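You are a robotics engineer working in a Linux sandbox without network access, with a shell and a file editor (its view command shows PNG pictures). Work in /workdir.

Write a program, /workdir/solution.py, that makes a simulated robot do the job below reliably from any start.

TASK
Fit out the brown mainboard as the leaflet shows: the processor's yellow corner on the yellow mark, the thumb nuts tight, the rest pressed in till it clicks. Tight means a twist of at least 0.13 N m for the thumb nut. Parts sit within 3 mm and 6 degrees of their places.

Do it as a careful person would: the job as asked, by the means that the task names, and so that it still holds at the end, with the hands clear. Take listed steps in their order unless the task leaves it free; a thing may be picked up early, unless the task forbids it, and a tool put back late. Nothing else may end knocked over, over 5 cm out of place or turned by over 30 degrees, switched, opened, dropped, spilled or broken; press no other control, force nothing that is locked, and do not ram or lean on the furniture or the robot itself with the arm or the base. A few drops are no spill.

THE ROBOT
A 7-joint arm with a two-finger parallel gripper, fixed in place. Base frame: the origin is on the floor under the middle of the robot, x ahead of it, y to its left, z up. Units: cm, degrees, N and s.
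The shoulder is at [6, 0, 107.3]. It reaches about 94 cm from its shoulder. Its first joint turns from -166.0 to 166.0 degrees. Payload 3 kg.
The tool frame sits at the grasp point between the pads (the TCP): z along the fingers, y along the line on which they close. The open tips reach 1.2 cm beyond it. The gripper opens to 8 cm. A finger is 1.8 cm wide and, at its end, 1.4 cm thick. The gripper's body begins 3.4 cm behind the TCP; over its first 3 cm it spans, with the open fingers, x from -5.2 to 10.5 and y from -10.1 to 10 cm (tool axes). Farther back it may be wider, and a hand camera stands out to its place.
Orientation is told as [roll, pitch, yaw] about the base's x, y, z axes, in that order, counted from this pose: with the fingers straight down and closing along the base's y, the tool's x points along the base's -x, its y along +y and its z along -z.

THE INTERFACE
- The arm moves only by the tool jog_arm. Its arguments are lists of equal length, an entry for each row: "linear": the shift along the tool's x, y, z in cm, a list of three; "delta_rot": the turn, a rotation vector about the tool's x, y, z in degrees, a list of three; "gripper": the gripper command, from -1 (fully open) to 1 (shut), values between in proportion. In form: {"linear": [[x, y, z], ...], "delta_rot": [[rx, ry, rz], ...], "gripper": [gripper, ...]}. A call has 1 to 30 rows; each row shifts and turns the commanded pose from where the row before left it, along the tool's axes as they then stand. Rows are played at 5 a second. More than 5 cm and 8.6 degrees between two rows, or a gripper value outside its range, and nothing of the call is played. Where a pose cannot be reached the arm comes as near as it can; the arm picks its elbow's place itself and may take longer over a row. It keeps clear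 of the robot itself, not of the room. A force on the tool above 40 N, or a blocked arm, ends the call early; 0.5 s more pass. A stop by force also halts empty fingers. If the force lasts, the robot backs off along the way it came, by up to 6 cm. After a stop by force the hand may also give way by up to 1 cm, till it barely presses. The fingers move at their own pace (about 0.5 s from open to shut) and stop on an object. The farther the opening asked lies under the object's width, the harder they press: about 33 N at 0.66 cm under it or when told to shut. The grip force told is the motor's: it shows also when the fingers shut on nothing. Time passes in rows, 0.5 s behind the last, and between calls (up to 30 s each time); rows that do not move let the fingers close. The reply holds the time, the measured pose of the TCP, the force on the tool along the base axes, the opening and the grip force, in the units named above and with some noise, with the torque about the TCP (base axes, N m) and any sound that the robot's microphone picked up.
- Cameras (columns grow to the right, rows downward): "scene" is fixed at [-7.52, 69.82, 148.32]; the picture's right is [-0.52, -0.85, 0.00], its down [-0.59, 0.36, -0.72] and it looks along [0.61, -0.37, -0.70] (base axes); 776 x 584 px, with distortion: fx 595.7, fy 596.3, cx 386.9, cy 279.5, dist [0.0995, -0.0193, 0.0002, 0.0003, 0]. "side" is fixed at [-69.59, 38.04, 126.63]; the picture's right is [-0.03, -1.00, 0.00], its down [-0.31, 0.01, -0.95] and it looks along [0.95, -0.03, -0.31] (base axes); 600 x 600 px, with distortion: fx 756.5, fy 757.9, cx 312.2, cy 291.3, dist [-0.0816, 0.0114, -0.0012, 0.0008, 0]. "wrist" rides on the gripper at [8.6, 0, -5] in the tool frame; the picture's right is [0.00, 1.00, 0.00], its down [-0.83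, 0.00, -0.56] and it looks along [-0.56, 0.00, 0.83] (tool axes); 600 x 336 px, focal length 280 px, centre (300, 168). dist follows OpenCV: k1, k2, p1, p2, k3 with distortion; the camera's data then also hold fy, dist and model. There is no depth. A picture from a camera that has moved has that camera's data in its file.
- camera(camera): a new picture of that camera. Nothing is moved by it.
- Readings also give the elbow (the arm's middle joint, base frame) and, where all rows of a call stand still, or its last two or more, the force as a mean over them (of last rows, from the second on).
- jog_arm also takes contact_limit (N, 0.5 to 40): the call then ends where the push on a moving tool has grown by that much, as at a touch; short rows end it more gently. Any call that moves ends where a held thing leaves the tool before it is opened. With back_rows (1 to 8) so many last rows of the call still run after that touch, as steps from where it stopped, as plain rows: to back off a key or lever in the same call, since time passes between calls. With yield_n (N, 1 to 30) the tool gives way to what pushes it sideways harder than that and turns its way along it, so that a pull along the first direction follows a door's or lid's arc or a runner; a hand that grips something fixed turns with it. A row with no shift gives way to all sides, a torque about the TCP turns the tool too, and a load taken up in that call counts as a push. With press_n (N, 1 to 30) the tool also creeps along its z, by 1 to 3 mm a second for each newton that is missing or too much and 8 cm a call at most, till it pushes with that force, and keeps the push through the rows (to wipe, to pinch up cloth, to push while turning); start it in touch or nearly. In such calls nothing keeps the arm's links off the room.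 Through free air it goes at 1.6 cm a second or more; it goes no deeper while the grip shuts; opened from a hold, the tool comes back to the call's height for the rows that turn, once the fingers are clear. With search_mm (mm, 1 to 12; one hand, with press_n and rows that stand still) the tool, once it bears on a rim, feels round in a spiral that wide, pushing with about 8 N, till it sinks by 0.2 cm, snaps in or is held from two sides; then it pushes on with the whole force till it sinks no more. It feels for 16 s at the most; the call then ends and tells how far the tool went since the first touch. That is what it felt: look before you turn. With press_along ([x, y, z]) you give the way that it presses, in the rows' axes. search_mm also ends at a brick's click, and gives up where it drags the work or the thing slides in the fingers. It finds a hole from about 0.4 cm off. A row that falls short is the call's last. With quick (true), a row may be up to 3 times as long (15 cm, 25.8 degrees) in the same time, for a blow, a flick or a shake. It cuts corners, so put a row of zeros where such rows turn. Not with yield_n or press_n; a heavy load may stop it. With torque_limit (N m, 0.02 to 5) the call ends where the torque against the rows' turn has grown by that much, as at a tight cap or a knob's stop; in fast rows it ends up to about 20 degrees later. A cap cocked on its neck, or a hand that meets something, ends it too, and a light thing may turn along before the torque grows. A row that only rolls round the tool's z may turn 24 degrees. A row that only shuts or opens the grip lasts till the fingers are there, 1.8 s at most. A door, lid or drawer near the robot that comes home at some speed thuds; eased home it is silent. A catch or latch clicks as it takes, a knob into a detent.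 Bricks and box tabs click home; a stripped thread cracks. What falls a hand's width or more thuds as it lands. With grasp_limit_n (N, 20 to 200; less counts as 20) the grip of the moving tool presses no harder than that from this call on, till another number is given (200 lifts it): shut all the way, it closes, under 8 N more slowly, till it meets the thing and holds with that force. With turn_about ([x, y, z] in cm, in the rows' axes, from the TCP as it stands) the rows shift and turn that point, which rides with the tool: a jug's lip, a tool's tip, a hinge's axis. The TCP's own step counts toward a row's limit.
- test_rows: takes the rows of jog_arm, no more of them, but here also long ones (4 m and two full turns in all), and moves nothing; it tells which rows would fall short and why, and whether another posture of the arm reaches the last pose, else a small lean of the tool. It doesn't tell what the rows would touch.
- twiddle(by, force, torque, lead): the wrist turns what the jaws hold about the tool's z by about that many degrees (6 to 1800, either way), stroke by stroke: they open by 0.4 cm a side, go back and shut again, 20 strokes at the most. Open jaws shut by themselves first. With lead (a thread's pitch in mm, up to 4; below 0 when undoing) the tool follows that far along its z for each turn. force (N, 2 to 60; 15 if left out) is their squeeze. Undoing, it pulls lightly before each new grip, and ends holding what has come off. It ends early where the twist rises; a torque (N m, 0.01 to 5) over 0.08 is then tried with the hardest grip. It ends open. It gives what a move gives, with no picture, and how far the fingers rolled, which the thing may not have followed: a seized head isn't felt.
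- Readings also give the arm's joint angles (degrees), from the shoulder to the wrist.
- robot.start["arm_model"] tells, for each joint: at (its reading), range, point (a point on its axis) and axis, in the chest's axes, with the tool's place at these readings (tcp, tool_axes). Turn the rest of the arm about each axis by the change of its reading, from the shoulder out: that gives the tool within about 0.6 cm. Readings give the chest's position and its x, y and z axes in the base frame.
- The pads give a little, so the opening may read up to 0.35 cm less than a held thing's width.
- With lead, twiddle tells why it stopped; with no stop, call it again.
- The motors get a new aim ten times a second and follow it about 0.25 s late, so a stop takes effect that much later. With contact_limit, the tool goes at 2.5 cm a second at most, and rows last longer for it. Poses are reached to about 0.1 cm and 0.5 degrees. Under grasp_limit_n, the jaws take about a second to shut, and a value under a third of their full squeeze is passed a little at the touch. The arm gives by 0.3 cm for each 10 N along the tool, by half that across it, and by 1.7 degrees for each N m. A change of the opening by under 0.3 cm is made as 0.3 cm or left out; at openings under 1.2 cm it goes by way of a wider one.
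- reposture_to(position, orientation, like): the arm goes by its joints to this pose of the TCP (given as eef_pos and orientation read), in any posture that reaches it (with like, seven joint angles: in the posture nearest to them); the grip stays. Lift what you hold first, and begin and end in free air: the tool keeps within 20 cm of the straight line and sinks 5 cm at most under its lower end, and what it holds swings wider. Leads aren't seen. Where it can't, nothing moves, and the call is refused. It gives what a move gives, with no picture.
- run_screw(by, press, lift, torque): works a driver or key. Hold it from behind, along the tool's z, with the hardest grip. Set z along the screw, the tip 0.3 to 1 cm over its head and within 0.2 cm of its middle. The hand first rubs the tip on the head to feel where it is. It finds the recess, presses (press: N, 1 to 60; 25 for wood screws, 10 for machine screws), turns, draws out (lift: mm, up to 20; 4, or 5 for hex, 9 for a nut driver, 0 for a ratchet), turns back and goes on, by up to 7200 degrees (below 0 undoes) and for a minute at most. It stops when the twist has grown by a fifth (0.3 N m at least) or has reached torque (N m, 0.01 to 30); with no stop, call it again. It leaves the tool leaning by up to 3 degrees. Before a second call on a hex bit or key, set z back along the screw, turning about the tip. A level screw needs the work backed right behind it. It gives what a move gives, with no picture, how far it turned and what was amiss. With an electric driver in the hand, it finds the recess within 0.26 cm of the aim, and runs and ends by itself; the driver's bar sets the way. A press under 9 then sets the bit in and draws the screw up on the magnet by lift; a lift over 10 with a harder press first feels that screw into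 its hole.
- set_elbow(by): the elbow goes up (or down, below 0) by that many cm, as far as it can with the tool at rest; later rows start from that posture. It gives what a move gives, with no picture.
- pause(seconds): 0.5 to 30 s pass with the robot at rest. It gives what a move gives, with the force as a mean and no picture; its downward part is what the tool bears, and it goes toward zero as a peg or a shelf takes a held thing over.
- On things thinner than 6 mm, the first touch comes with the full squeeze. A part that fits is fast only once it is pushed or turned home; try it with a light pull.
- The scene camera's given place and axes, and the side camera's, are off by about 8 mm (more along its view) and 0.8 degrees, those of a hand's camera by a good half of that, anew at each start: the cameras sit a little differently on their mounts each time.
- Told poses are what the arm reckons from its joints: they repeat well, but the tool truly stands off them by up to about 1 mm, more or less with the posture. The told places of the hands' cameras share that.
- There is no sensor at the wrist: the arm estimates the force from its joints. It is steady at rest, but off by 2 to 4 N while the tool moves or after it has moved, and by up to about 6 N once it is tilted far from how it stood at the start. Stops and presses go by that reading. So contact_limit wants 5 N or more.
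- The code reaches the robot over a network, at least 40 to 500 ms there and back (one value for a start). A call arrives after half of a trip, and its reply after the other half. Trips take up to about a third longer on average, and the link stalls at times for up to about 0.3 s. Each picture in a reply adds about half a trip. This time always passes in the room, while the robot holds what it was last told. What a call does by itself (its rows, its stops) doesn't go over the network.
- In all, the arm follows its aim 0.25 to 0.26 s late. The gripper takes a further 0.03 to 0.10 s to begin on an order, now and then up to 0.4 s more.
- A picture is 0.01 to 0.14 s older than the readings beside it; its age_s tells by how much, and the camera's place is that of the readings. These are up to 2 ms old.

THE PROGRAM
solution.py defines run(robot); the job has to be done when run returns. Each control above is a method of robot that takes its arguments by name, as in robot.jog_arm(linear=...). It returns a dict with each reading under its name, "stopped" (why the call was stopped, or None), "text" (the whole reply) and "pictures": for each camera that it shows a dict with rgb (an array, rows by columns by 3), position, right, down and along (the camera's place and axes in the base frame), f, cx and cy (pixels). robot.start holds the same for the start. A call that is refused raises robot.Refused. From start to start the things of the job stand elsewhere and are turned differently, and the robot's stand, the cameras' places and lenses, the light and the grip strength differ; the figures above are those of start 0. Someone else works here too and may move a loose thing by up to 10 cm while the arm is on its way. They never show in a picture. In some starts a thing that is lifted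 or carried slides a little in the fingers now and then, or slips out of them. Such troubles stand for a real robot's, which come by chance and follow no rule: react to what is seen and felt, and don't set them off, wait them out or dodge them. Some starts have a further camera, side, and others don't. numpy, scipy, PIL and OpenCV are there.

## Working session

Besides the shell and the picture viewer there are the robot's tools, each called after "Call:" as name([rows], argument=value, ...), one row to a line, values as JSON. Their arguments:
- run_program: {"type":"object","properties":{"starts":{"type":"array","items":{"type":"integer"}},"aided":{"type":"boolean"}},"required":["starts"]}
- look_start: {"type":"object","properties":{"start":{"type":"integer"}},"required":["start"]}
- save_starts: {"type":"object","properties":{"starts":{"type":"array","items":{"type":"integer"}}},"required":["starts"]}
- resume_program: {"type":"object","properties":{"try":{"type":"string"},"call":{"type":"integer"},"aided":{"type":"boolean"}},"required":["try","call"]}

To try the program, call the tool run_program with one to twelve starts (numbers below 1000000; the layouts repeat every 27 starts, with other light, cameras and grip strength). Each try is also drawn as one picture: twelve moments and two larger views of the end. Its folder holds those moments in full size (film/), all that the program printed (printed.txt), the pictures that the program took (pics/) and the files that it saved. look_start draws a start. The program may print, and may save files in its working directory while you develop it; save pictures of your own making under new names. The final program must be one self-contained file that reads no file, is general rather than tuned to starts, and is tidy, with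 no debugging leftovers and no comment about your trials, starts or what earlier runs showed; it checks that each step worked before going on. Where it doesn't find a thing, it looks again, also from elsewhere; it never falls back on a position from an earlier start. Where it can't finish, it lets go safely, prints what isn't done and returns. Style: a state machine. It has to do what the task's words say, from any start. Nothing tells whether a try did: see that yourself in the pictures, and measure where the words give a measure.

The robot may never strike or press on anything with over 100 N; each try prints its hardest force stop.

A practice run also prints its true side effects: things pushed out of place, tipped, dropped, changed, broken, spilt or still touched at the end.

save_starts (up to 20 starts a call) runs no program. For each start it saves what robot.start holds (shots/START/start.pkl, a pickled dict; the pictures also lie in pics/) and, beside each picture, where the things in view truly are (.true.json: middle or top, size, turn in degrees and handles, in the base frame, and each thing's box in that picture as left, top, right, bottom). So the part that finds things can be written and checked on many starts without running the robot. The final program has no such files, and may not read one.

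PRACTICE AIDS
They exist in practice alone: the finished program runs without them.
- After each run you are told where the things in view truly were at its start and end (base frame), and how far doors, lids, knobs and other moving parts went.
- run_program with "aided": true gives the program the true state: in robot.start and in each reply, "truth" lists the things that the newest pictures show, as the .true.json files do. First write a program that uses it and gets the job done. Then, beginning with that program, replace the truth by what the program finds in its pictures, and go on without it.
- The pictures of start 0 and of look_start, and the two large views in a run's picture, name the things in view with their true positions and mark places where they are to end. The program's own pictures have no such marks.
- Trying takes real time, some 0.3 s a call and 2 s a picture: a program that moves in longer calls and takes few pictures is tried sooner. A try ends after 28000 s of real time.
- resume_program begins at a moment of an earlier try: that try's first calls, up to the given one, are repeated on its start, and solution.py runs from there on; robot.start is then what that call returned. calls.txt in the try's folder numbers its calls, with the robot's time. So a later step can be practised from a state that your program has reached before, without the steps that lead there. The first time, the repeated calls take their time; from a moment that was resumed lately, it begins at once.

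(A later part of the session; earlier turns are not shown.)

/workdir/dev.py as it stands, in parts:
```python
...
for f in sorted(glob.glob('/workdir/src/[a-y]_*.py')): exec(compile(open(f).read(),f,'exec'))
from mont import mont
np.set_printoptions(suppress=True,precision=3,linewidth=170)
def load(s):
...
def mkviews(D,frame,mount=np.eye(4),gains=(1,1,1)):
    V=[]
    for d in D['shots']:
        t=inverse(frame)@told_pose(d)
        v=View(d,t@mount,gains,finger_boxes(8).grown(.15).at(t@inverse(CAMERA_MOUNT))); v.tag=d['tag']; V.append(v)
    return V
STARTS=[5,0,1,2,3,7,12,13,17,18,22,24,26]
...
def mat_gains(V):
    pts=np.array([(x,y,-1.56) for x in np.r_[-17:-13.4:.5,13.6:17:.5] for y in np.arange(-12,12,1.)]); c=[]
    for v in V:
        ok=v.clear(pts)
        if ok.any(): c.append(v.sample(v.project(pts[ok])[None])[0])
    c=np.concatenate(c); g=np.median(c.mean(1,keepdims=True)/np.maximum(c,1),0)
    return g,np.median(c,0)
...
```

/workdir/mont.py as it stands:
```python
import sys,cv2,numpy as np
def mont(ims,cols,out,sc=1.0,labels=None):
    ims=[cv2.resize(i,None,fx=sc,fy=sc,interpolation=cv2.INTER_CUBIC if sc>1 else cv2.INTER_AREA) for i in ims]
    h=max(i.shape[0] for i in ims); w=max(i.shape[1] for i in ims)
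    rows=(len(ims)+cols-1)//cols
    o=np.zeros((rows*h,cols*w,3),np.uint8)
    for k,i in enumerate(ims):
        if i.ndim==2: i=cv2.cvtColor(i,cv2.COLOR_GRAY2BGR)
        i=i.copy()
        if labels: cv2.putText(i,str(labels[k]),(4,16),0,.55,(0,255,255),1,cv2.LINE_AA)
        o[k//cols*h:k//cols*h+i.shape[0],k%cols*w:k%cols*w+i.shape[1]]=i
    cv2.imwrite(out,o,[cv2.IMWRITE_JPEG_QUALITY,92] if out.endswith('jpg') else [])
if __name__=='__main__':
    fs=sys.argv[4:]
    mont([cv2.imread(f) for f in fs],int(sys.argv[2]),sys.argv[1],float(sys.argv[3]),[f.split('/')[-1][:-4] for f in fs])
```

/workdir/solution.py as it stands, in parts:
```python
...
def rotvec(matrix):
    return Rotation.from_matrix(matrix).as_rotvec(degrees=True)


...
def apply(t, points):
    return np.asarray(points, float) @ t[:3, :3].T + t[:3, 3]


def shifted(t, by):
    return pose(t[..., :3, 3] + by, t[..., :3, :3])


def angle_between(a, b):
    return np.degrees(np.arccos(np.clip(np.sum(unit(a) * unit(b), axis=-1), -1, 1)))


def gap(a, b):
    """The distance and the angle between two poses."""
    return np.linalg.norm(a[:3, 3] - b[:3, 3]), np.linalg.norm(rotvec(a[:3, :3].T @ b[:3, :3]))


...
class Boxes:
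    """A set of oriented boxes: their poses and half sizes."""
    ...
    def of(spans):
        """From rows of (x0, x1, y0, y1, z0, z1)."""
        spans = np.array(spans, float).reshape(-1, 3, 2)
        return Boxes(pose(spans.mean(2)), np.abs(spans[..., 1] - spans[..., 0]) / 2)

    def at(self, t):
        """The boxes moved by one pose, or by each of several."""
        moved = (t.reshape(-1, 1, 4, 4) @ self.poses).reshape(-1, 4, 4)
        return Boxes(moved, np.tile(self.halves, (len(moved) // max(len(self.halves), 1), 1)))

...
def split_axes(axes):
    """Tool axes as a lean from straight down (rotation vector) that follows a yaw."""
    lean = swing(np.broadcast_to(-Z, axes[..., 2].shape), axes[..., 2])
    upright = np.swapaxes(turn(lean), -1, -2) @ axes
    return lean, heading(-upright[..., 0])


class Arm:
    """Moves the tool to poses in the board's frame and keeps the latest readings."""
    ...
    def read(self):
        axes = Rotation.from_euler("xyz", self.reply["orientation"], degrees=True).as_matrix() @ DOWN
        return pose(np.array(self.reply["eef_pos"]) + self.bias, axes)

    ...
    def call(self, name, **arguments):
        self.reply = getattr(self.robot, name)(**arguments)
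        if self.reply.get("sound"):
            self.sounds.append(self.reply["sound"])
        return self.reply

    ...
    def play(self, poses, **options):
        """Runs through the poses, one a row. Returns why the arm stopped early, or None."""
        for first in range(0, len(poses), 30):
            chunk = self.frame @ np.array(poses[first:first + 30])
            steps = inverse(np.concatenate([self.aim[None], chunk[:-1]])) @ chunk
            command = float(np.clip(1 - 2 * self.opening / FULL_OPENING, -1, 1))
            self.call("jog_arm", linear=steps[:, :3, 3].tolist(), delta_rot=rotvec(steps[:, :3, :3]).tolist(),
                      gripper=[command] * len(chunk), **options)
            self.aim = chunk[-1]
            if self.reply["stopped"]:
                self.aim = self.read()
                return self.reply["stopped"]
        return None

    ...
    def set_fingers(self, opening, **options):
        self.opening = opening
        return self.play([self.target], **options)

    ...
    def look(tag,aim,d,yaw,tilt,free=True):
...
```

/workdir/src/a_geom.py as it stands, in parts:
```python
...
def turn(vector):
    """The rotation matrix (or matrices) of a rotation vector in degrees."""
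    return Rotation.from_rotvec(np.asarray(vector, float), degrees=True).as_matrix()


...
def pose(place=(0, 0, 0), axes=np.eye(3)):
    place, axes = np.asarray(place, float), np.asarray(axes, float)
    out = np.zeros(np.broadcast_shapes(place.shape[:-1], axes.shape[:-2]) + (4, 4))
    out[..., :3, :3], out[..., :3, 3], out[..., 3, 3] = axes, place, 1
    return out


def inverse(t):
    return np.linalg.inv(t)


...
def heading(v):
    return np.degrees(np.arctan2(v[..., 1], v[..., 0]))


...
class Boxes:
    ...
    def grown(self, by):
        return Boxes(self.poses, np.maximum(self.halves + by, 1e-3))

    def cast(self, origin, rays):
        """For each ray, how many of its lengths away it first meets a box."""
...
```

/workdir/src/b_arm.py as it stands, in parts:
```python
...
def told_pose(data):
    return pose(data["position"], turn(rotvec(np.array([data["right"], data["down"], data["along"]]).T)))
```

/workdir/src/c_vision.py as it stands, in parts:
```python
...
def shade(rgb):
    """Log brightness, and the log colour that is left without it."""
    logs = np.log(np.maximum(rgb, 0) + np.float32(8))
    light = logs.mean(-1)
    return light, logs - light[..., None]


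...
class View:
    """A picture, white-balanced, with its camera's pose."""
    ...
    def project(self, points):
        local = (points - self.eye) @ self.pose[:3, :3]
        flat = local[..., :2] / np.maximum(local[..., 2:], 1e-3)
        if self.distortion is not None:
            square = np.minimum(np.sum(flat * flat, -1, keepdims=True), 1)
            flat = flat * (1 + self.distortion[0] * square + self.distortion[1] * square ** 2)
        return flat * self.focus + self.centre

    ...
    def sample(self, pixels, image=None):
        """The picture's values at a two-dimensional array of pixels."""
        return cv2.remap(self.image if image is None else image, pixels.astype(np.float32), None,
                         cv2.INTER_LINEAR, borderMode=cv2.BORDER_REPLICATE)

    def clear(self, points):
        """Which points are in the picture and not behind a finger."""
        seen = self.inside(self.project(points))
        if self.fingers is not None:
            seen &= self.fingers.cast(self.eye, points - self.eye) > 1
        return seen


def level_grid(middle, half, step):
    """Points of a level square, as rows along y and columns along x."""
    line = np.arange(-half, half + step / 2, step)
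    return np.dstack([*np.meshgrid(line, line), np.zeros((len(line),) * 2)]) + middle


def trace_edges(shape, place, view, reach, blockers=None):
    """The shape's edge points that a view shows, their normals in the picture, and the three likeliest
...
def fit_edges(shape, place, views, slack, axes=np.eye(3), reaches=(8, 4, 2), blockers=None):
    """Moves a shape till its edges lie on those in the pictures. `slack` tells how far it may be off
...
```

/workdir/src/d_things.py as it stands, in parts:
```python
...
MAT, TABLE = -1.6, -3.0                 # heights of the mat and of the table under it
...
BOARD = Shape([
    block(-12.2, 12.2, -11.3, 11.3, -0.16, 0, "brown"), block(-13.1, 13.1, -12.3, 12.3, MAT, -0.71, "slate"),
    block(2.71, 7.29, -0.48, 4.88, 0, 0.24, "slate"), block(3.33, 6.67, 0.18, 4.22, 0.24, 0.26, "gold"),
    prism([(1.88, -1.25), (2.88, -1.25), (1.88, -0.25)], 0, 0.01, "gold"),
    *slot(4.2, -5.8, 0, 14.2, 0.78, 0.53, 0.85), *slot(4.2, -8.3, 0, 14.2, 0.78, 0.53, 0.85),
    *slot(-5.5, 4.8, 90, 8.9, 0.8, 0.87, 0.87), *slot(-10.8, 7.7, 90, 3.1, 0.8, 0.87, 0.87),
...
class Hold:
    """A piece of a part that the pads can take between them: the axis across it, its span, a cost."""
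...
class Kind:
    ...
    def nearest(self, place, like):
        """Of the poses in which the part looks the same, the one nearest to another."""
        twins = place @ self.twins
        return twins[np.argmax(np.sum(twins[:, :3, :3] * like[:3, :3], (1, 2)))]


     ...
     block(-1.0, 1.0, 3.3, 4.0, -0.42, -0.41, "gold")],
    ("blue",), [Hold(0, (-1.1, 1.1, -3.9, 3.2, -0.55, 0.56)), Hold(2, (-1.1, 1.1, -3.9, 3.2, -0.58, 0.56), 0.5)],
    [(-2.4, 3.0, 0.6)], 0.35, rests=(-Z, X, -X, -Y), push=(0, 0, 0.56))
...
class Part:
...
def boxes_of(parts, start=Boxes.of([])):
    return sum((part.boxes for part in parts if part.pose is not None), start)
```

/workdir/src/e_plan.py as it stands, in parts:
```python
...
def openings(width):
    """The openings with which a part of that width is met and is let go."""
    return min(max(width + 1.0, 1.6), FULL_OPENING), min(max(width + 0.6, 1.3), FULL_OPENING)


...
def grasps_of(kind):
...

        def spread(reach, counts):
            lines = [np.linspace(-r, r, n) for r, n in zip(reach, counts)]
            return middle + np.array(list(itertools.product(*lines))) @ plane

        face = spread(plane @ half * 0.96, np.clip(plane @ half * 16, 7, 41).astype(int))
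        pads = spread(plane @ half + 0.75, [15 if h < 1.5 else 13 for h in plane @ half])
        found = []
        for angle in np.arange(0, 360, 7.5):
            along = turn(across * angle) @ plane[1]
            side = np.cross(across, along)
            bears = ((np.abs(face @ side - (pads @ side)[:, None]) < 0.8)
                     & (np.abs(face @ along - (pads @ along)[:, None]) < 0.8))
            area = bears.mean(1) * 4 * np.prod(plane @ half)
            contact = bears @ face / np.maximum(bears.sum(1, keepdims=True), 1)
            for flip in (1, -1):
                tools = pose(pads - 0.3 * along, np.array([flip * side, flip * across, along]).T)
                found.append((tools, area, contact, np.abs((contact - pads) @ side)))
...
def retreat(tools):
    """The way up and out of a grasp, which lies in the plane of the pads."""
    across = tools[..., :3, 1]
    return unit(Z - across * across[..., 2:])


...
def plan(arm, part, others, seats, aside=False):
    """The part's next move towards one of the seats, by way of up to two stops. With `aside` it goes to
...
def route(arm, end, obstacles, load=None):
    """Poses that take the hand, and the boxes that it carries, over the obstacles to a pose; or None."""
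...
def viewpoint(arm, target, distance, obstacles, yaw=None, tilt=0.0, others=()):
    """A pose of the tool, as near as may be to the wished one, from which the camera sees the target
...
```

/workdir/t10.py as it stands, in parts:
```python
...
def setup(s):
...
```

View /workdir/view/m.jpg

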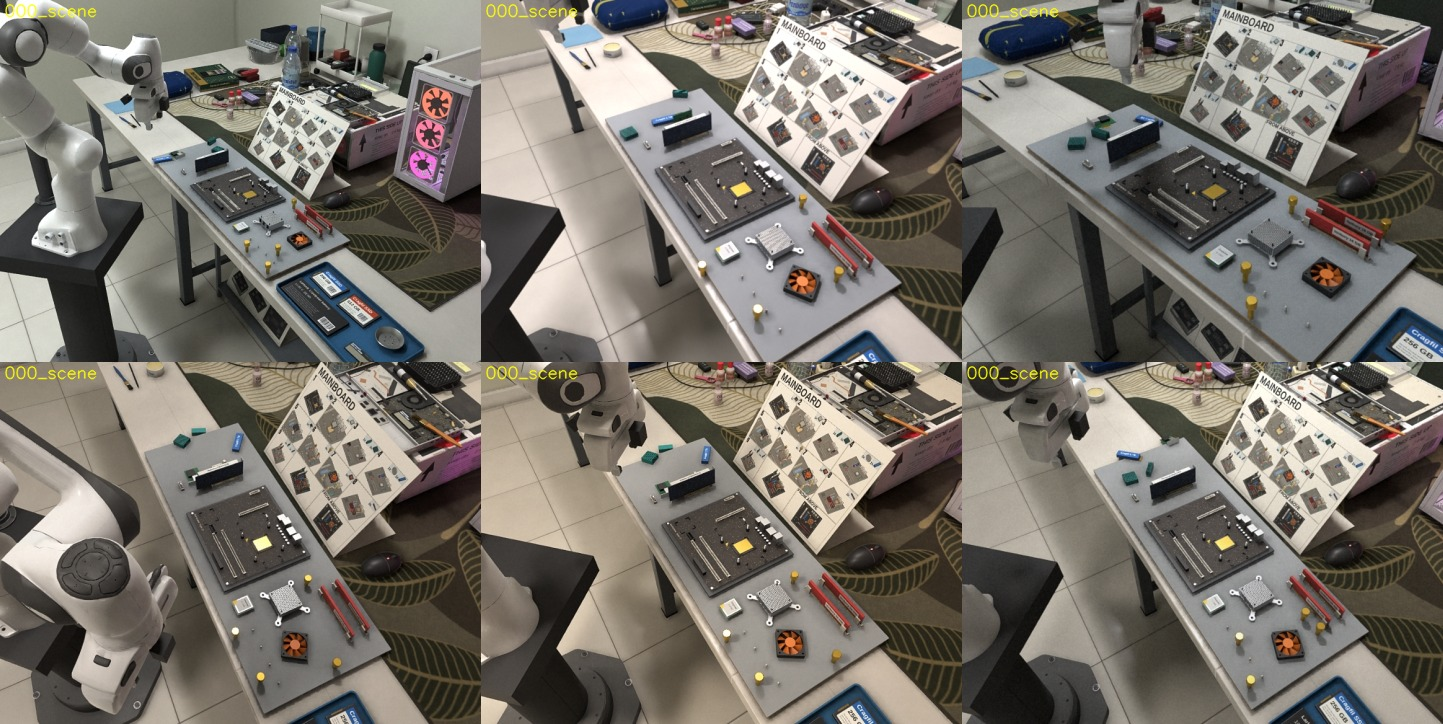

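```bash
cd /workdir && cat > src/f_find.py <<'EOF'


# ---------------------------------------------------------------------------------------------
# Finding the board and the parts
# ---------------------------------------------------------------------------------------------


def spot_board(views, middle, half, heights):
    """Level poses (base frame) at which the board's top view matches the pictures, the likeliest first."""
    step = 0.5

    def features(rgb):
        light, hue = shade(rgb)
        return np.dstack([light, 2.0 * (hue[..., 0] - hue[..., 2])]).astype(np.float32)

    window = level_grid(10 * Z, 19, step / 2)[16:-16]
    depth, face = BOARD.cast(window.reshape(-1, 3), np.tile(-Z, (window[..., 0].size, 1)))
    colours = np.where(np.isfinite(depth)[:, None], np.array(list(COLOURS.values()))[BOARD.colours[face]], 105)
    template = cv2.GaussianBlur(features(colours.reshape(window.shape)), None, 1.6)[::2, ::2].copy()
    found = []
    for height, yaw in itertools.product(heights, range(0, 360, 5)):
        grid = level_grid(0 * Z, half, step) @ turn(Z * -yaw) + [*middle[:2], height]
        scores = 0.0
        for view in views:
            top = features(view.sample(view.project(grid)))
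            scores = scores + cv2.matchTemplate(top, template, cv2.TM_CCOEFF_NORMED)
        _, score, _, (column, row) = cv2.minMaxLoc(scores)
        place = grid[row + template.shape[0] // 2, column + template.shape[1] // 2]
        found.append((score / len(views), pose(place, turn(Z * yaw))))
    return sorted(found, key=lambda entry: -entry[0])
EOF
cat > t12.py <<'EOF'
from t10 import *
for s in range(0,30):
    arm,T=setup(s); st=arm.robot.start; out=[]
    for c in (['scene'],['scene','side']):
        V=[View(st['pictures'][k],told_pose(st['pictures'][k])) for k in c]; t=time.time()
        F=spot_board(V,np.array([45,0]),70,np.arange(69,82,3.))
        sc,P=F[0]; e=inverse(arm.frame)@P
        sec=[q for q,p in F if gap(p,P)[0]>15 or gap(p,P)[1]>20][0]
        out.append(f"{len(c)} {sc:.2f}/{sec:.2f} {e[:3,3].round(1)} {heading(e[:3,0]):.0f} {time.time()-t:.1f}s")
    print(s,*out)
EOF
OMP_NUM_THREADS=1 python t12.py
```

```text
0 1 0.79/0.61 [ 1.3 -1.2  0. ] -0 4.5s 2 0.63/0.51 [ 0.8 -1.2  0. ] -0 8.5s
1 1 0.76/0.62 [ 0.8  0.9 -3. ] -0 4.5s 2 0.66/0.55 [ 0.8  1.4 -3. ] -0 8.2s
2 1 0.56/0.47 [1.4 0.3 0. ] -0 4.7s 2 0.51/0.42 [0.5 0.4 0. ] 5 8.6s
3 1 0.79/0.65 [1.3 1.9 0. ] -0 4.7s 2 0.57/0.54 [1.3 1.9 0. ] -0 9.1s
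4 1 0.73/0.58 [-0.7  0.3  0. ] -0 4.8s 2 0.55/0.47 [-0.6 -0.2  0. ] 5 8.8s
5 1 0.62/0.51 [-2.2  1.8 -3. ] -0 4.6s 2 0.46/0.40 [-0.2 -0.2  0. ] -0 8.6s
6 1 0.63/0.54 [-1.1  0.7  0. ] 5 4.8s 2 0.54/0.49 [-0.5  0.2  0. ] 5 8.9s
7 1 0.73/0.58 [-0.1 -0.2  0. ] -0 4.7s 2 0.55/0.47 [ 0.4 -0.2  0. ] -0 8.6s
8 1 0.58/0.48 [-2.1  2.8 -6. ] -0 4.7s 2 0.46/0.43 [ 1.9  0.3 -3. ] -0 8.8s
9 1 0.78/0.62 [ 2.8  1.3 -3. ] -0 4.5s 2 0.52/0.40 [-0.2  0.8  0. ] -0 8.7s
10 1 0.61/0.51 [-0.1  1.1 -3. ] 5 4.9s 2 0.51/0.46 [ 1.4 -0.2  0. ] -0 8.6s
11 1 0.64/0.51 [ 0.3  1.3 -3. ] -0 4.6s 2 0.50/0.39 [1.8 0.3 0. ] -0 8.6s
12 1 0.75/0.59 [ 2.8 -0.2 -3. ] -0 4.7s 2 0.57/0.51 [-0.2 -1.7  0. ] -0 8.8s
13 1 0.84/0.65 [ 1.8  1.3 -3. ] -0 5.0s 2 0.74/0.56 [-0.2 -0.2  0. ] -0 9.0s
14 1 0.81/0.65 [ 0.3 -0.7  0. ] -0 4.6s 2 0.72/0.58 [ 0.3 -0.7  0. ] -0 8.5s
15 1 0.63/0.50 [-0.7  0.8  0. ] -0 4.6s 2 0.52/0.41 [-0.2 -0.2  0. ] -0 8.5s
16 1 0.58/0.52 [ 1.8 -1.1  3. ] -0 4.5s 2 0.58/0.48 [0.8 0.4 0. ] -0 8.8s
17 1 0.74/0.62 [ 2.9  1.3 -3. ] -0 4.6s 2 0.55/0.46 [-0.1 -0.2  0. ] -0 8.3s
18 1 0.67/0.58 [-2.2  2.8 -3. ] -0 4.4s 2 0.57/0.46 [ 0.1 -0.3  0. ] 5 8.3s
19 1 0.80/0.59 [-2.6  1.3 -3. ] -0 4.4s 2 0.66/0.52 [-0.1 -0.7  0. ] -0 8.7s
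20 1 0.76/0.61 [ 2.3  2.3 -3. ] -0 5.1s 2 0.61/0.49 [-0.4  0.2  0. ] 5 8.8s
21 1 0.70/0.58 [ 3.3  2.8 -3. ] -0 4.6s 2 0.52/0.46 [-0.2  0.3  0. ] -0 8.7s
22 1 0.79/0.63 [ 2.8  1.3 -3. ] -0 4.9s 2 0.65/0.53 [ 2.8  1.3 -3. ] -0 9.5s
23 1 0.76/0.60 [ 0.3 -0.7  0. ] -0 5.2s 2 0.62/0.53 [ 0.3 -1.2  0. ] -0 10.0s
24 1 0.80/0.64 [ 0.9 -0.7 -3. ] -0 5.4s 2 0.65/0.54 [-1.1 -2.2  0. ] -0 9.6s
25 1 0.68/0.54 [-2.6  1.3 -3. ] -0 5.1s 2 0.68/0.51 [-0.1 -0.7  0. ] -0 9.7s
26 1 0.75/0.59 [-0.2  0.8  0. ] -0 5.2s 2 0.60/0.52 [0.3 0.8 0. ] -0 10.0s
27 1 0.73/0.58 [-1.2  1.3 -3. ] -0 4.9s 2 0.53/0.43 [ 0.7 -1.2  0. ] 5 10.4s
28 1 0.74/0.66 [ 3.8  4.4 -3. ] -0 5.6s 2 0.53/0.44 [0.8 1.4 0. ] -0 9.8s
29 1 0.66/0.49 [-0.6  1.3 -3. ] 5 5.1s 2 0.63/0.48 [0.9 0.3 0. ] -0 9.4s
```

```bash
cd /workdir && python - <<'EOF'
import re
p='src/f_find.py'; s=open(p).read()
s=s[:s.index('def spot_board')]+'''def spot_board(view, middle, half, heights):
    """Level poses (base frame) at which the board's top view matches a picture, the likeliest first."""
    step = 0.5

    def features(rgb):
        light, hue = shade(rgb)
        return np.dstack([light, 2.0 * (hue[..., 0] - hue[..., 2])]).astype(np.float32)

    window = level_grid(10 * Z, 19, step / 2)[16:-16]
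    depth, face = BOARD.cast(window.reshape(-1, 3), np.tile(-Z, (window[..., 0].size, 1)))
    colours = np.where(np.isfinite(depth)[:, None], np.array(list(COLOURS.values()))[BOARD.colours[face]], 105)
    template = cv2.GaussianBlur(features(colours.reshape(window.shape)), None, 1.6)[::2, ::2].copy()
    found = []
    for height, yaw in itertools.product(heights, range(0, 360, 5)):
        grid = level_grid(0 * Z, half, step) @ turn(Z * -yaw) + [*middle[:2], height]
        scores = cv2.matchTemplate(features(view.sample(view.project(grid))), template, cv2.TM_CCOEFF_NORMED)
        _, score, _, (column, row) = cv2.minMaxLoc(scores)
        place = grid[row + template.shape[0] // 2, column + template.shape[1] // 2]
        found.append((score, pose(place, turn(Z * yaw))))
    kept = []
    for _, place in sorted(found, key=lambda entry: -entry[0])[:60]:
        if all(distance > 10 or angle > 20 for distance, angle in (gap(place, other) for other in kept)):
            kept.append(place)
    return kept


def white_balance(views):
    """The gains that make the mat beside the board a neutral grey of the brightness in COLOURS."""
    points = np.array([(side * x, y, MAT) for side in (1, -1) for x in np.arange(13.6, 17, 0.5) for y in range(-12, 12)])
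    colours = np.concatenate([view.sample(view.project(points)[None])[0][view.clear(points)] for view in views])
    grey = colours.mean(1, keepdims=True)
    return np.median(grey / np.maximum(colours, 1), 0) * 100 / np.median(grey)
'''
open(p,'w').write(s)
p='src/d_things.py'; s=open(p).read()
s=s.replace('''Hold(2, (-1.1, 1.1, -3.9, 3.2, -0.58, 0.56), 0.5)],''','''Hold(2, (-1.1, 1.1, -3.9, 3.2, -0.58, 0.56), 0.5),
                Hold(1, (-1.1, 1.1, -3.97, 3.25, -0.42, 0.56), 0.3)],''')
open(p,'w').write(s)
p='src/e_plan.py'; s=open(p).read()
s=s.replace('''        for angle in np.arange(0, 360, 7.5):
''','''        for angle in np.arange(0, 360 / (kind.turns[1] if across @ kind.turns[0] else 1), 7.5):
''')
open(p,'w').write(s)
EOF
OMP_NUM_THREADS=1 python t10.py | tail -15; python - <<'EOF'
import os; os.chdir('/workdir')
from dev import *
for s in STARTS:
    D=load(s); fr,m,g=pickle.load(open('frames.pkl','rb'))[s]; V=mkviews(D,fr,m); print(s,mat_gains(V[:5]),white_balance(V[:5]))
EOF
```

```text
processor 1.3 w 3.8 at [0.   0.   0.97] lean 0 camz 0.0 yaw 0 -> seat [5.  2.2 0.5] lean 0 camz 0.0 yaw 0 0.1
square heat sink 1.3 w 3.8 at [-0.04  0.    0.94] lean 8 camz 0.1 yaw 5 -> seat [-8.8 -7.2  0.8] lean 8 camz 0.1 yaw 90 0.2
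narrow heat sink 0.2 w 1.4 at [0.   0.   0.55] lean 0 camz 0.0 yaw 144 -> seat [11.   2.2  1. ] lean 0 camz 0.0 yaw 0 0.2
blue drive 2.5 w 7.2 at [-0.04 -0.36  1.25] lean 8 camz 0.1 yaw 82 -> seat [-2.4  3.   0.6] lean 8 camz 0.1 yaw 90 0.1
coin cell 4.2 w 0.3 at [ 0.62  0.   -1.21] lean 0 camz 0.0 yaw 90 -> seat [-4.4 -7.8  1. ] lean 0 camz 0.0 yaw 90 0.3
finned cooler 0.0 w 5.6 at [0.   0.   0.35] lean 0 camz -0.0 yaw 0 -> seat [5.  2.2 2.3] lean 0 camz -0.0 yaw 0 0.2
thumb nut 0.2 w 1.7 at [0.   0.   1.74] lean 0 camz 0.0 yaw 11 -> seat [ 8.9 -1.7  3.1] lean 0 camz 0.0 yaw 30 1.1
thumb nut 0.2 w 1.7 at [0.   0.   1.74] lean 0 camz 0.0 yaw 31 -> seat [1.1 6.1 3.1] lean 0 camz 0.0 yaw 45 1.0
thumb nut 0.2 w 1.7 at [0.   0.   1.74] lean 0 camz -0.0 yaw 11 -> seat [8.9 6.1 3.1] lean 0 camz -0.0 yaw 0 1.3
thumb nut 0.2 w 1.7 at [0.   0.   1.74] lean 0 camz -0.0 yaw 20 -> seat [ 1.1 -1.7  3.1] lean 0 camz -0.0 yaw 0 1.7
orange fan 0.9 w 5.8 at [0.   0.   0.92] lean 0 camz 0.0 yaw 34 -> seat [5.  2.2 4. ] lean 0 camz 0.0 yaw 0 0.4
memory stick 0.3 w 0.6 at [-0.    0.    1.09] lean 0 camz 0.0 yaw 90 -> seat [ 4.2 -5.8  1.8] lean 0 camz 0.0 yaw 90 0.1
memory stick 0.9 w 0.6 at [-0.04  0.    1.38] lean 8 camz 0.1 yaw 90 -> seat [ 4.2 -8.3  1.8] lean 8 camz 0.1 yaw 90 0.1
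graphics card 1.0 w 1.6 at [0.02 3.25 0.19] lean 0 camz 0.0 yaw 0 -> seat [-6.3  3.2  3.4] lean 0 camz 0.0 yaw 0 0.0
network card 0.5 w 1.0 at [ 0.27 -0.31  1.4 ] lean 0 camz 0.0 yaw 0 -> seat [-11.5   7.6   2.8] lean 0 camz 0.0 yaw 0 0.1
5 (array([1.058, 1.004, 0.945], dtype=float32), array([136.469, 143.324, 152.963], dtype=float32)) [0.733 0.696 0.655]
0 (array([0.952, 0.974, 1.084], dtype=float32), array([124.625, 122.   , 109.719], dtype=float32)) [0.803 0.822 0.916]
1 (array([0.996, 0.993, 1.012], dtype=float32), array([137.057, 137.889, 135.434], dtype=float32)) [0.731 0.728 0.742]
2 (array([0.969, 0.998, 1.035], dtype=float32), array([122.854, 119.576, 115.395], dtype=float32)) [0.815 0.84  0.871]
3 (array([1.022, 0.984, 0.994], dtype=float32), array([115.532, 120.022, 119.076], dtype=float32)) [0.879 0.847 0.855]
7 (array([1.   , 0.987, 1.013], dtype=float32), array([126.977, 128.841, 125.75 ], dtype=float32)) [0.78 0.77 0.79]
12 (array([0.954, 1.002, 1.05 ], dtype=float32), array([152.676, 145.5  , 139.24 ], dtype=float32)) [0.655 0.688 0.721]
13 (array([1.05 , 0.99 , 0.963], dtype=float32), array([123.068, 130.664, 134.426], dtype=float32)) [0.815 0.769 0.747]
17 (array([0.976, 1.007, 1.018], dtype=float32), array([108.978, 105.567, 104.066], dtype=float32)) [0.92  0.949 0.959]
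18 (array([1.036, 0.986, 0.979], dtype=float32), array([110.219, 115.711, 116.18 ], dtype=float32)) [0.902 0.859 0.853]
22 (array([0.96 , 1.01 , 1.033], dtype=float32), array([111.75 , 106.209, 103.969], dtype=float32)) [0.885 0.931 0.951]
24 (array([1.01 , 0.979, 1.012], dtype=float32), array([121.82 , 125.965, 122.418], dtype=float32)) [0.816 0.791 0.817]
26 (array([1.043, 0.982, 0.977], dtype=float32), array([112.969, 119.562, 119.215], dtype=float32)) [0.905 0.852 0.847]
```

```bash
cd /workdir && cat > src/g_job.py <<'EOF'


# ---------------------------------------------------------------------------------------------
# The job, as a state machine
# ---------------------------------------------------------------------------------------------

HERE = np.eye(4)
HOVER = 4.0                             # how far above a grasp the hand takes its last look
TOUCH = 7.0                             # the force at which a careful move stops, in N
CLUTTER = Boxes.of([(-50, 46, -17, 17, TABLE, 5.4)])    # what parts may fill while they are not found

# Views as (x, y) aimed at, distance, yaw and tilt.
TOUR = [((0, 0), 28, 0, 20), ((-8, 2), 17, -80, -20), ((-7, 3), 17, 0, 40), ((6, 0), 16, 0, -25),
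        ((8, 0), 17, 80, -20), ((6, -3), 17, 170, 10)]
SURVEY = [((22, -1), 26, 90, 15), ((29, -1), 33, 0, 20), ((35, -1), 26, -90, 20),
          ((-25, -1), 26, -90, 15), ((-32, -1), 33, 0, 20), ((-37, -1), 26, 90, 20)]


class Job:
    """Each state is a method that does one step, checks it, and returns the state to go on with."""

    def __init__(self, robot):
        self.robot, self.arm = robot, Arm(robot)
        self.parts = [Part(kind) for step in STEPS for kind in step for _ in kind.seats]
        self.views = []
        self.part = self.move = self.grasp = None

    def run(self):
        state = self.find_board
        while state:
            state = state()

    # Helpers

    @property
    def others(self):
        return [part for part in self.parts if part is not self.part]

    def obstacles(self, parts):
        boxes = boxes_of(parts, FIXED)
        return boxes + CLUTTER if any(part.pose is None for part in parts) else boxes

    def travel(self, end):
        """Takes the hand, and what it holds, over everything to a pose. True if it got there."""
        if self.grasp is None:
            path = route(self.arm, end, self.obstacles(self.parts))
        else:
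            path = route(self.arm, end, self.obstacles(self.others), self.part.kind.body.at(inverse(self.grasp)))
        return path is not None and not self.arm.play(path) and gap(self.arm.tool, end)[0] < 1

    def view_of(self, target, distance, yaw=None, tilt=0.0, others=()):
        """A list with a new view of the target, or an empty one."""
        end = viewpoint(self.arm, target, distance, self.obstacles(self.parts), yaw, tilt, others)
        return [self.arm.look()] if end is not None and self.travel(end) else []

    def descend(self, end, way, heights):
        """Comes down on a pose in stages, each of which corrects the one before. True if nothing was met."""
        return not any(self.arm.move(shifted(end, way * height), contact_limit=TOUCH) for height in heights)

    def board_in(self, view, held=None):
        """The board's pose as this view has it; the arm's readings are off a little with its posture."""
        blockers = boxes_of(self.others + [Part(self.part.kind, held)]).grown(0.15)
        return fit_edges(BOARD, HERE, [view], [0.12, 0.12, 0.12, 0.05, 0.05, 0.1], reaches=(4, 2), blockers=blockers)

    def held_in(self, view):
        """The held part's pose as this view has it."""
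        tool = self.arm.tool
        return fit_edges(self.part.kind.shape, tool @ inverse(self.grasp), [view], [0.2, 0.08, 0.2, 0.5, 4, 0.5],
                         tool[:3, :3], reaches=(8, 4, 2))

    # States

    def find_board(self):
        arm = self.arm
        data = self.robot.camera(camera="scene")["pictures"]["scene"]
        for guess in spot_board(View(data, told_pose(data)), (45, 0), 70, np.arange(69.0, 82, 3)):
            arm.frame = shifted(guess, 4 * Z)
            for view in self.view_of(0 * Z, 32, 0, 20):
                view.pose = arm.frame @ view.pose
                near = spot_board(view, guess[:3, 3], 28, guess[2, 3] + np.arange(-7.5, 8, 1.5))[0]
                view.pose = inverse(near) @ view.pose
                arm.gains = white_balance([view])
                view.image *= arm.gains
                fit = fit_edges(BOARD, HERE, [view], [2, 2, 2, 0.02, 0.02, 3], reaches=(16, 12, 8, 4, 2))
                log("board", fit)
                if fit.support > 0.5:
                    arm.frame = near @ fit.pose
                    return self.calibrate
        return self.give_up

    def calibrate(self):
        arm = self.arm
        views = [view for aim, *wish in TOUR for view in self.view_of(np.array([*aim, 0.0]), *wish)]
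        fit = fit_edges(BOARD, HERE, views, [2, 2, 2, 0.02, 0.02, 3] + [0.5] * 6, reaches=(16, 12, 8, 4, 2, 2))
        log("calibrated", fit, len(views), fit.mount[:3, 3], rotvec(fit.mount[:3, :3]))
        arm.frame, arm.mount = arm.frame @ fit.pose, arm.mount @ fit.mount
        return self.survey

    def survey(self):
        return self.choose

    def choose(self):
        for step in STEPS:
            waiting = [part for part in self.parts if part.kind in step and not part.done]
            if waiting:
                break
        else:
            return self.finish
        options = []
        for self.part in waiting:
            seats = [seat for seat in self.part.kind.seats if all(other.seat != seat for other in self.parts)]
            options.append((plan(self.arm, self.part, self.others, seats), self.part))
        self.move, self.part = min(options, key=lambda option: option[0].cost)
        log("move", self.part.kind.name, self.move)
        return self.approach if np.isfinite(self.move.cost) else self.give_up

    def approach(self):
        arm, part, move = self.arm, self.part, self.move
        tool = move.start @ move.grasp
        arm.opening = openings(move.width)[0]
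        if not self.travel(shifted(tool, HOVER * retreat(tool))):
            return self.give_up
        view = arm.look()
        fit = fit_edges(part.kind.shape, move.start, [view], [0.4, 0.4, 0.08, 0.3, 0.3, 4], reaches=(12, 6, 3, 2),
                        blockers=boxes_of(self.others, HOLDERS))
        log("hover", fit, move.start, view=view, shape=part.kind.shape)
        part.pose = move.start = fit.pose
        return self.take

    def take(self):
        arm, part, move = self.arm, self.part, self.move
        tool = move.start @ move.grasp
        if not self.descend(tool, retreat(tool), (2.0, 0.8, 0)):
            log("touched on the way down")
        log("at grasp", (inverse(tool) @ arm.tool))
        arm.set_fingers(0.0)
        log("width", arm.width, move.width, arm.force)
        self.grasp = inverse(move.start) @ arm.tool
        self.grasp = self.grasp @ pose(Y * (inverse(self.grasp) @ move.grasp)[1, 3])
        view = arm.look()
        fit = self.held_in(view)
        log("in hand", fit, arm.tool @ inverse(self.grasp), view=view, shape=part.kind.shape)
        arm.move(shifted(arm.tool, retreat(tool) * 2.5), step=1.0)
        return self.carry

    def carry(self):
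        arm, part, move = self.arm, self.part, self.move
        if not self.travel(shifted(move.end, Z * (part.kind.entry + 1.5)) @ self.grasp):
            return self.give_up
        view = arm.look()
        fit = self.held_in(view)
        log("carried", fit, arm.tool @ inverse(self.grasp), arm.width, view=view, shape=part.kind.shape)
        self.grasp = inverse(fit.pose) @ arm.tool
        board = self.board_in(view, fit.pose)
        log("board", board, HERE, view=view, shape=BOARD)
        move.end = board.pose @ move.end
        return self.insert

    def insert(self):
        arm, part, move = self.arm, self.part, self.move
        tool = move.end @ self.grasp
        for height in (part.kind.entry + 0.8, part.kind.entry + 0.25, -0.3):
            stopped = arm.move(shifted(tool, Z * height), step=0.2 if height < 0 else 1.0, contact_limit=TOUCH)
            log("lower", height, stopped, inverse(move.end) @ arm.tool @ inverse(self.grasp), arm.force)
        if part.kind not in (PROCESSOR, NUT):
            arm.clicked = False
            for force in (10, 18, 26, 30):
                arm.play([arm.tool] * 6, press_n=force, press_along=(-arm.tool[2, :3]).tolist())
                log("press", force, arm.clicked, inverse(move.end) @ arm.tool @ inverse(self.grasp), arm.force)
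                if arm.clicked:
                    break
            arm.move(shifted(arm.tool, Z * 0.03 * max(arm.force[2], 0)))
            log("eased", inverse(move.end) @ arm.tool @ inverse(self.grasp), arm.force)
        if part.kind is NUT:
            for _ in range(3):
                arm.call("twiddle", by=1800, lead=0.8, torque=0.2)
                log("twiddle", arm.reply["text"], inverse(move.end) @ arm.tool @ inverse(self.grasp))
                if "twist" in arm.reply["text"]:
                    break
        return self.release

    def release(self):
        arm, part, move = self.arm, self.part, self.move
        arm.set_fingers(openings(move.width)[1])
        part.pose, self.grasp = move.end, None
        arm.move(shifted(arm.tool, retreat(arm.tool) * HOVER))
        view = arm.look()
        board = self.board_in(view, part.pose)
        seat = min(part.kind.seats, key=lambda seat: np.linalg.norm(seat - move.end[:3, 3]))
        fit = fit_edges(part.kind.shape, part.pose, [view], [0.2, 0.2, 0.2, 2, 2, 3], blockers=boxes_of(self.others, FURNITURE))
        log("placed", fit, board.pose @ part.kind.nearest(pose(seat), fit.pose), view=view, shape=part.kind.shape)
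        part.seat, part.done, part.pose = seat, True, pose(seat)
        return self.choose

    def finish(self):
        self.arm.move(shifted(self.arm.tool, 10 * Z))

    def give_up(self):
        print("Not done:", ", ".join(part.kind.name for part in self.parts if not part.done))


def run(robot):
    Job(robot).run()
EOF
cat > src/z_dev.py <<'EOF'


# ---- development only ----
import pickle, time, traceback
np.set_printoptions(suppress=True, precision=2, linewidth=200)
DEV = dict(n=0, robot=None, t0=time.time(), job=None)
def fmt(a):
    if isinstance(a, Fit): return f"[sup {a.support:.2f} n {a.count} at {a.pose[:3,3]}]"
    if isinstance(a, Move):
        if not np.isfinite(a.cost): return 'NONE'
        f=lambda t:f"lean {angle_between(t[:3,2],-Z):.0f} yaw {(split_axes(t[:3,:3])[1]-90+180)%360-180:.0f}"
        return f"cost {a.cost:.1f} w {a.width:.1f} at {a.grasp[:3,3]} {f(a.start@a.grasp)} -> {a.role} {a.end[:3,3].round(1)} {f(a.end@a.grasp)}"
    if isinstance(a, np.ndarray) and a.shape == (4, 4): return f"{a[:3,3]}r{rotvec(a[:3,:3]).round(1)}"
    if isinstance(a, float): return f"{a:.2f}"
    return str(a)
def overlay(shape,place,view,half=None,size=440,reach=2,blockers=None,gamma=.7):
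    c=view.project(apply(place,shape.corners)); c=np.clip(c,-20,view.size+20); mid=(c.min(0)+c.max(0))/2
    half=half or max((c.max(0)-c.min(0))*[1,4/3])/2*1.15+12
    sc=size/(2*half); A=np.array([[sc,0,size/2-sc*mid[0]],[0,sc,size*3/8-sc*mid[1]]])
    im=cv2.warpAffine((255*np.clip(view.image/200,0,1)**gamma).astype(np.uint8)[:,:,::-1],A,(size,size*3//4),flags=cv2.INTER_CUBIC)
    k,px,n,off,sco=trace_edges(shape,place,view,reach,blockers)
    good=(sco*np.exp(-.5*(off/.5)**2)).sum(1)>.12
    for p,g in zip(px@A[:,:2].T+A[:,2],good): cv2.circle(im,(int(p[0]*16),int(p[1]*16)),18,(0,255,0) if g else (0,0,255),-1,cv2.LINE_AA,4)
    return im
def log(*a, view=None, shape=None):
    a=list(a)
    if len(a)>2 and isinstance(a[1],Fit) and isinstance(a[2],np.ndarray) and a[2].shape==(4,4):
        d=pose(a[1].pose[:3,3]-a[2][:3,3],a[1].pose[:3,:3]@a[2][:3,:3].T); a[2]='d '+fmt(d)
    r=DEV['robot']; tag=''
    if view is not None:
        DEV['n']+=1; tag=f"#{DEV['n']}"
        im=overlay(shape,a[1].pose,view); cv2.putText(im,f"{tag} {a[0]} {a[1].support:.2f}",(4,16),0,.55,(0,255,255),1,cv2.LINE_AA)
        cv2.imwrite(f"o{DEV['n']:03d}.jpg",im)
    if r is None: print(*map(fmt,a)); return
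    with open('log.txt','a') as f: print(f"{r.calls} t{r.clock:.0f}",tag,*map(fmt,a),file=f)
class Spy:
    def __init__(s,r): s.r=r; s.start=r.start; s.Refused=r.Refused; s.calls=0; s.clock=0
    def __getattr__(s,name):
        def f(**k):
            o=getattr(s.r,name)(**k); s.calls+=1; s.clock=o.get('clock',s.clock)
            with open('replies.txt','a') as g: print(s.calls,name,{q:(v if q not in('linear','delta_rot','gripper') else len(v)) for q,v in k.items()},o['text'].replace('\n',' | ')[:900],file=g)
            return o
        return f
_survey=Job.survey
def survey(self):
    KINDS={k.name:k for st in STEPS for k in st}
    truth=self.robot.start['truth']; truth=truth['things'] if isinstance(truth,dict) else truth
    if isinstance(truth,dict): truth=sum((v['things'] if isinstance(v,dict) else v for v in truth.values()),[])
    T=[]
    for t in truth:
        if not any(t['centre']==q['centre'] for q in T): T.append(t)
    self.parts=[Part(KINDS[t['name']],inverse(self.arm.frame)@pose(t['centre'],turn(Z*t['yaw']))) for t in T]
    for p in self.parts: log(p.kind.name,p.pose)
    return self.choose
Job.survey=survey
def run(robot):
    DEV['robot']=Spy(robot)
    try: Job(DEV['robot']).run()
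    except Exception: print(traceback.format_exc())
    print('real',round(time.time()-DEV['t0']))
EOF
cat > build.sh <<'EOF'
#!/bin/sh
cd /workdir; if [ "$1" = final ]; then cat src/[a-y]_*.py > solution.py; else cat src/[a-z]_*.py > solution.py; fi; python -m py_compile solution.py && wc -l solution.py
EOF
chmod +x build.sh; ./build.sh; sed -i "s#^from mont import mont#from mont import mont\ndef log(*a,**k): pass#" dev.py
```

```text
1328 solution.py
```

Call:
run_program(starts=[5], aided=true)

```text
start 5: the program ran to its end; ended at 427 s after 156 calls; force stops 2, the hardest at 40 N; side effects: none; picture: runs/009_start5/film.png
truly, at the start (base frame, cm): processor middle [56.6, 19.1, 74.4], turned -45.0 degrees; finned cooler middle [65.8, 23.3, 75.0], turned -45.0 degrees; thumb nut middle [65.3, 6.4, 75.3], turned 176.0 degrees; thumb nut middle [70.1, 35.9, 75.3], turned -14.0 degrees; thumb nut middle [78.9, 18.2, 75.3], turned 41.0 degrees; thumb nut middle [52.7, 13.8, 73.9], turned 155.0 degrees; orange fan middle [72.5, 15.6, 74.1], turned -101.0 degrees; memory stick middle [77.6, 24.6, 75.2], turned -45.0 degrees; memory stick middle [80.5, 27.4, 75.2], turned -45.0 degrees; graphics card middle [36.8, 53.5, 76.8], turned -45.0 degrees; network card middle [33.7, 58.7, 76.2], turned -45.0 degrees; blue drive middle [28.4, 59.6, 74.0], turned -53.0 degrees; square heat sink middle [20.6, 51.1, 74.1], turned -130.0 degrees; narrow heat sink middle [28.4, 72.9, 74.4], turned -81.0 degrees; coin cell middle [27.2, 47.7, 74.4], turned -45.0 degrees
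truly, at the end (base frame, cm): processor middle [55.7, 36.5, 75.5], turned -45.0 degrees; finned cooler middle [55.8, 36.5, 77.3], turned -45.0 degrees; thumb nut middle [65.3, 6.5, 75.3], turned 176.0 degrees; thumb nut middle [55.7, 31.0, 78.1], turned -43.0 degrees; thumb nut middle [79.0, 18.3, 75.3], turned 41.0 degrees; thumb nut middle [52.7, 13.8, 73.9], turned 155.0 degrees; orange fan middle [72.5, 15.7, 74.1], turned -101.0 degrees; memory stick middle [77.7, 24.6, 75.2], turned -45.0 degrees; memory stick middle [80.5, 27.5, 75.2], turned -45.0 degrees; graphics card middle [36.9, 53.5, 76.8], turned -45.0 degrees; network card middle [33.6, 58.8, 76.2], turned -45.0 degrees; blue drive middle [51.1, 42.3, 75.6], turned -45.0 degrees; square heat sink middle [39.3, 39.7, 75.7], turned -45.0 degrees; narrow heat sink middle [60.0, 32.2, 76.0], turned 135.0 degrees; coin cell middle [42.0, 36.1, 76.0], turned -45.0 degrees; brown mainboard middle [50.6, 38.5, 75.7], turned -45.0 degrees
Not done: thumb nut, thumb nut, thumb nut, orange fan, memory stick, memory stick, graphics card, network card
real 833
```

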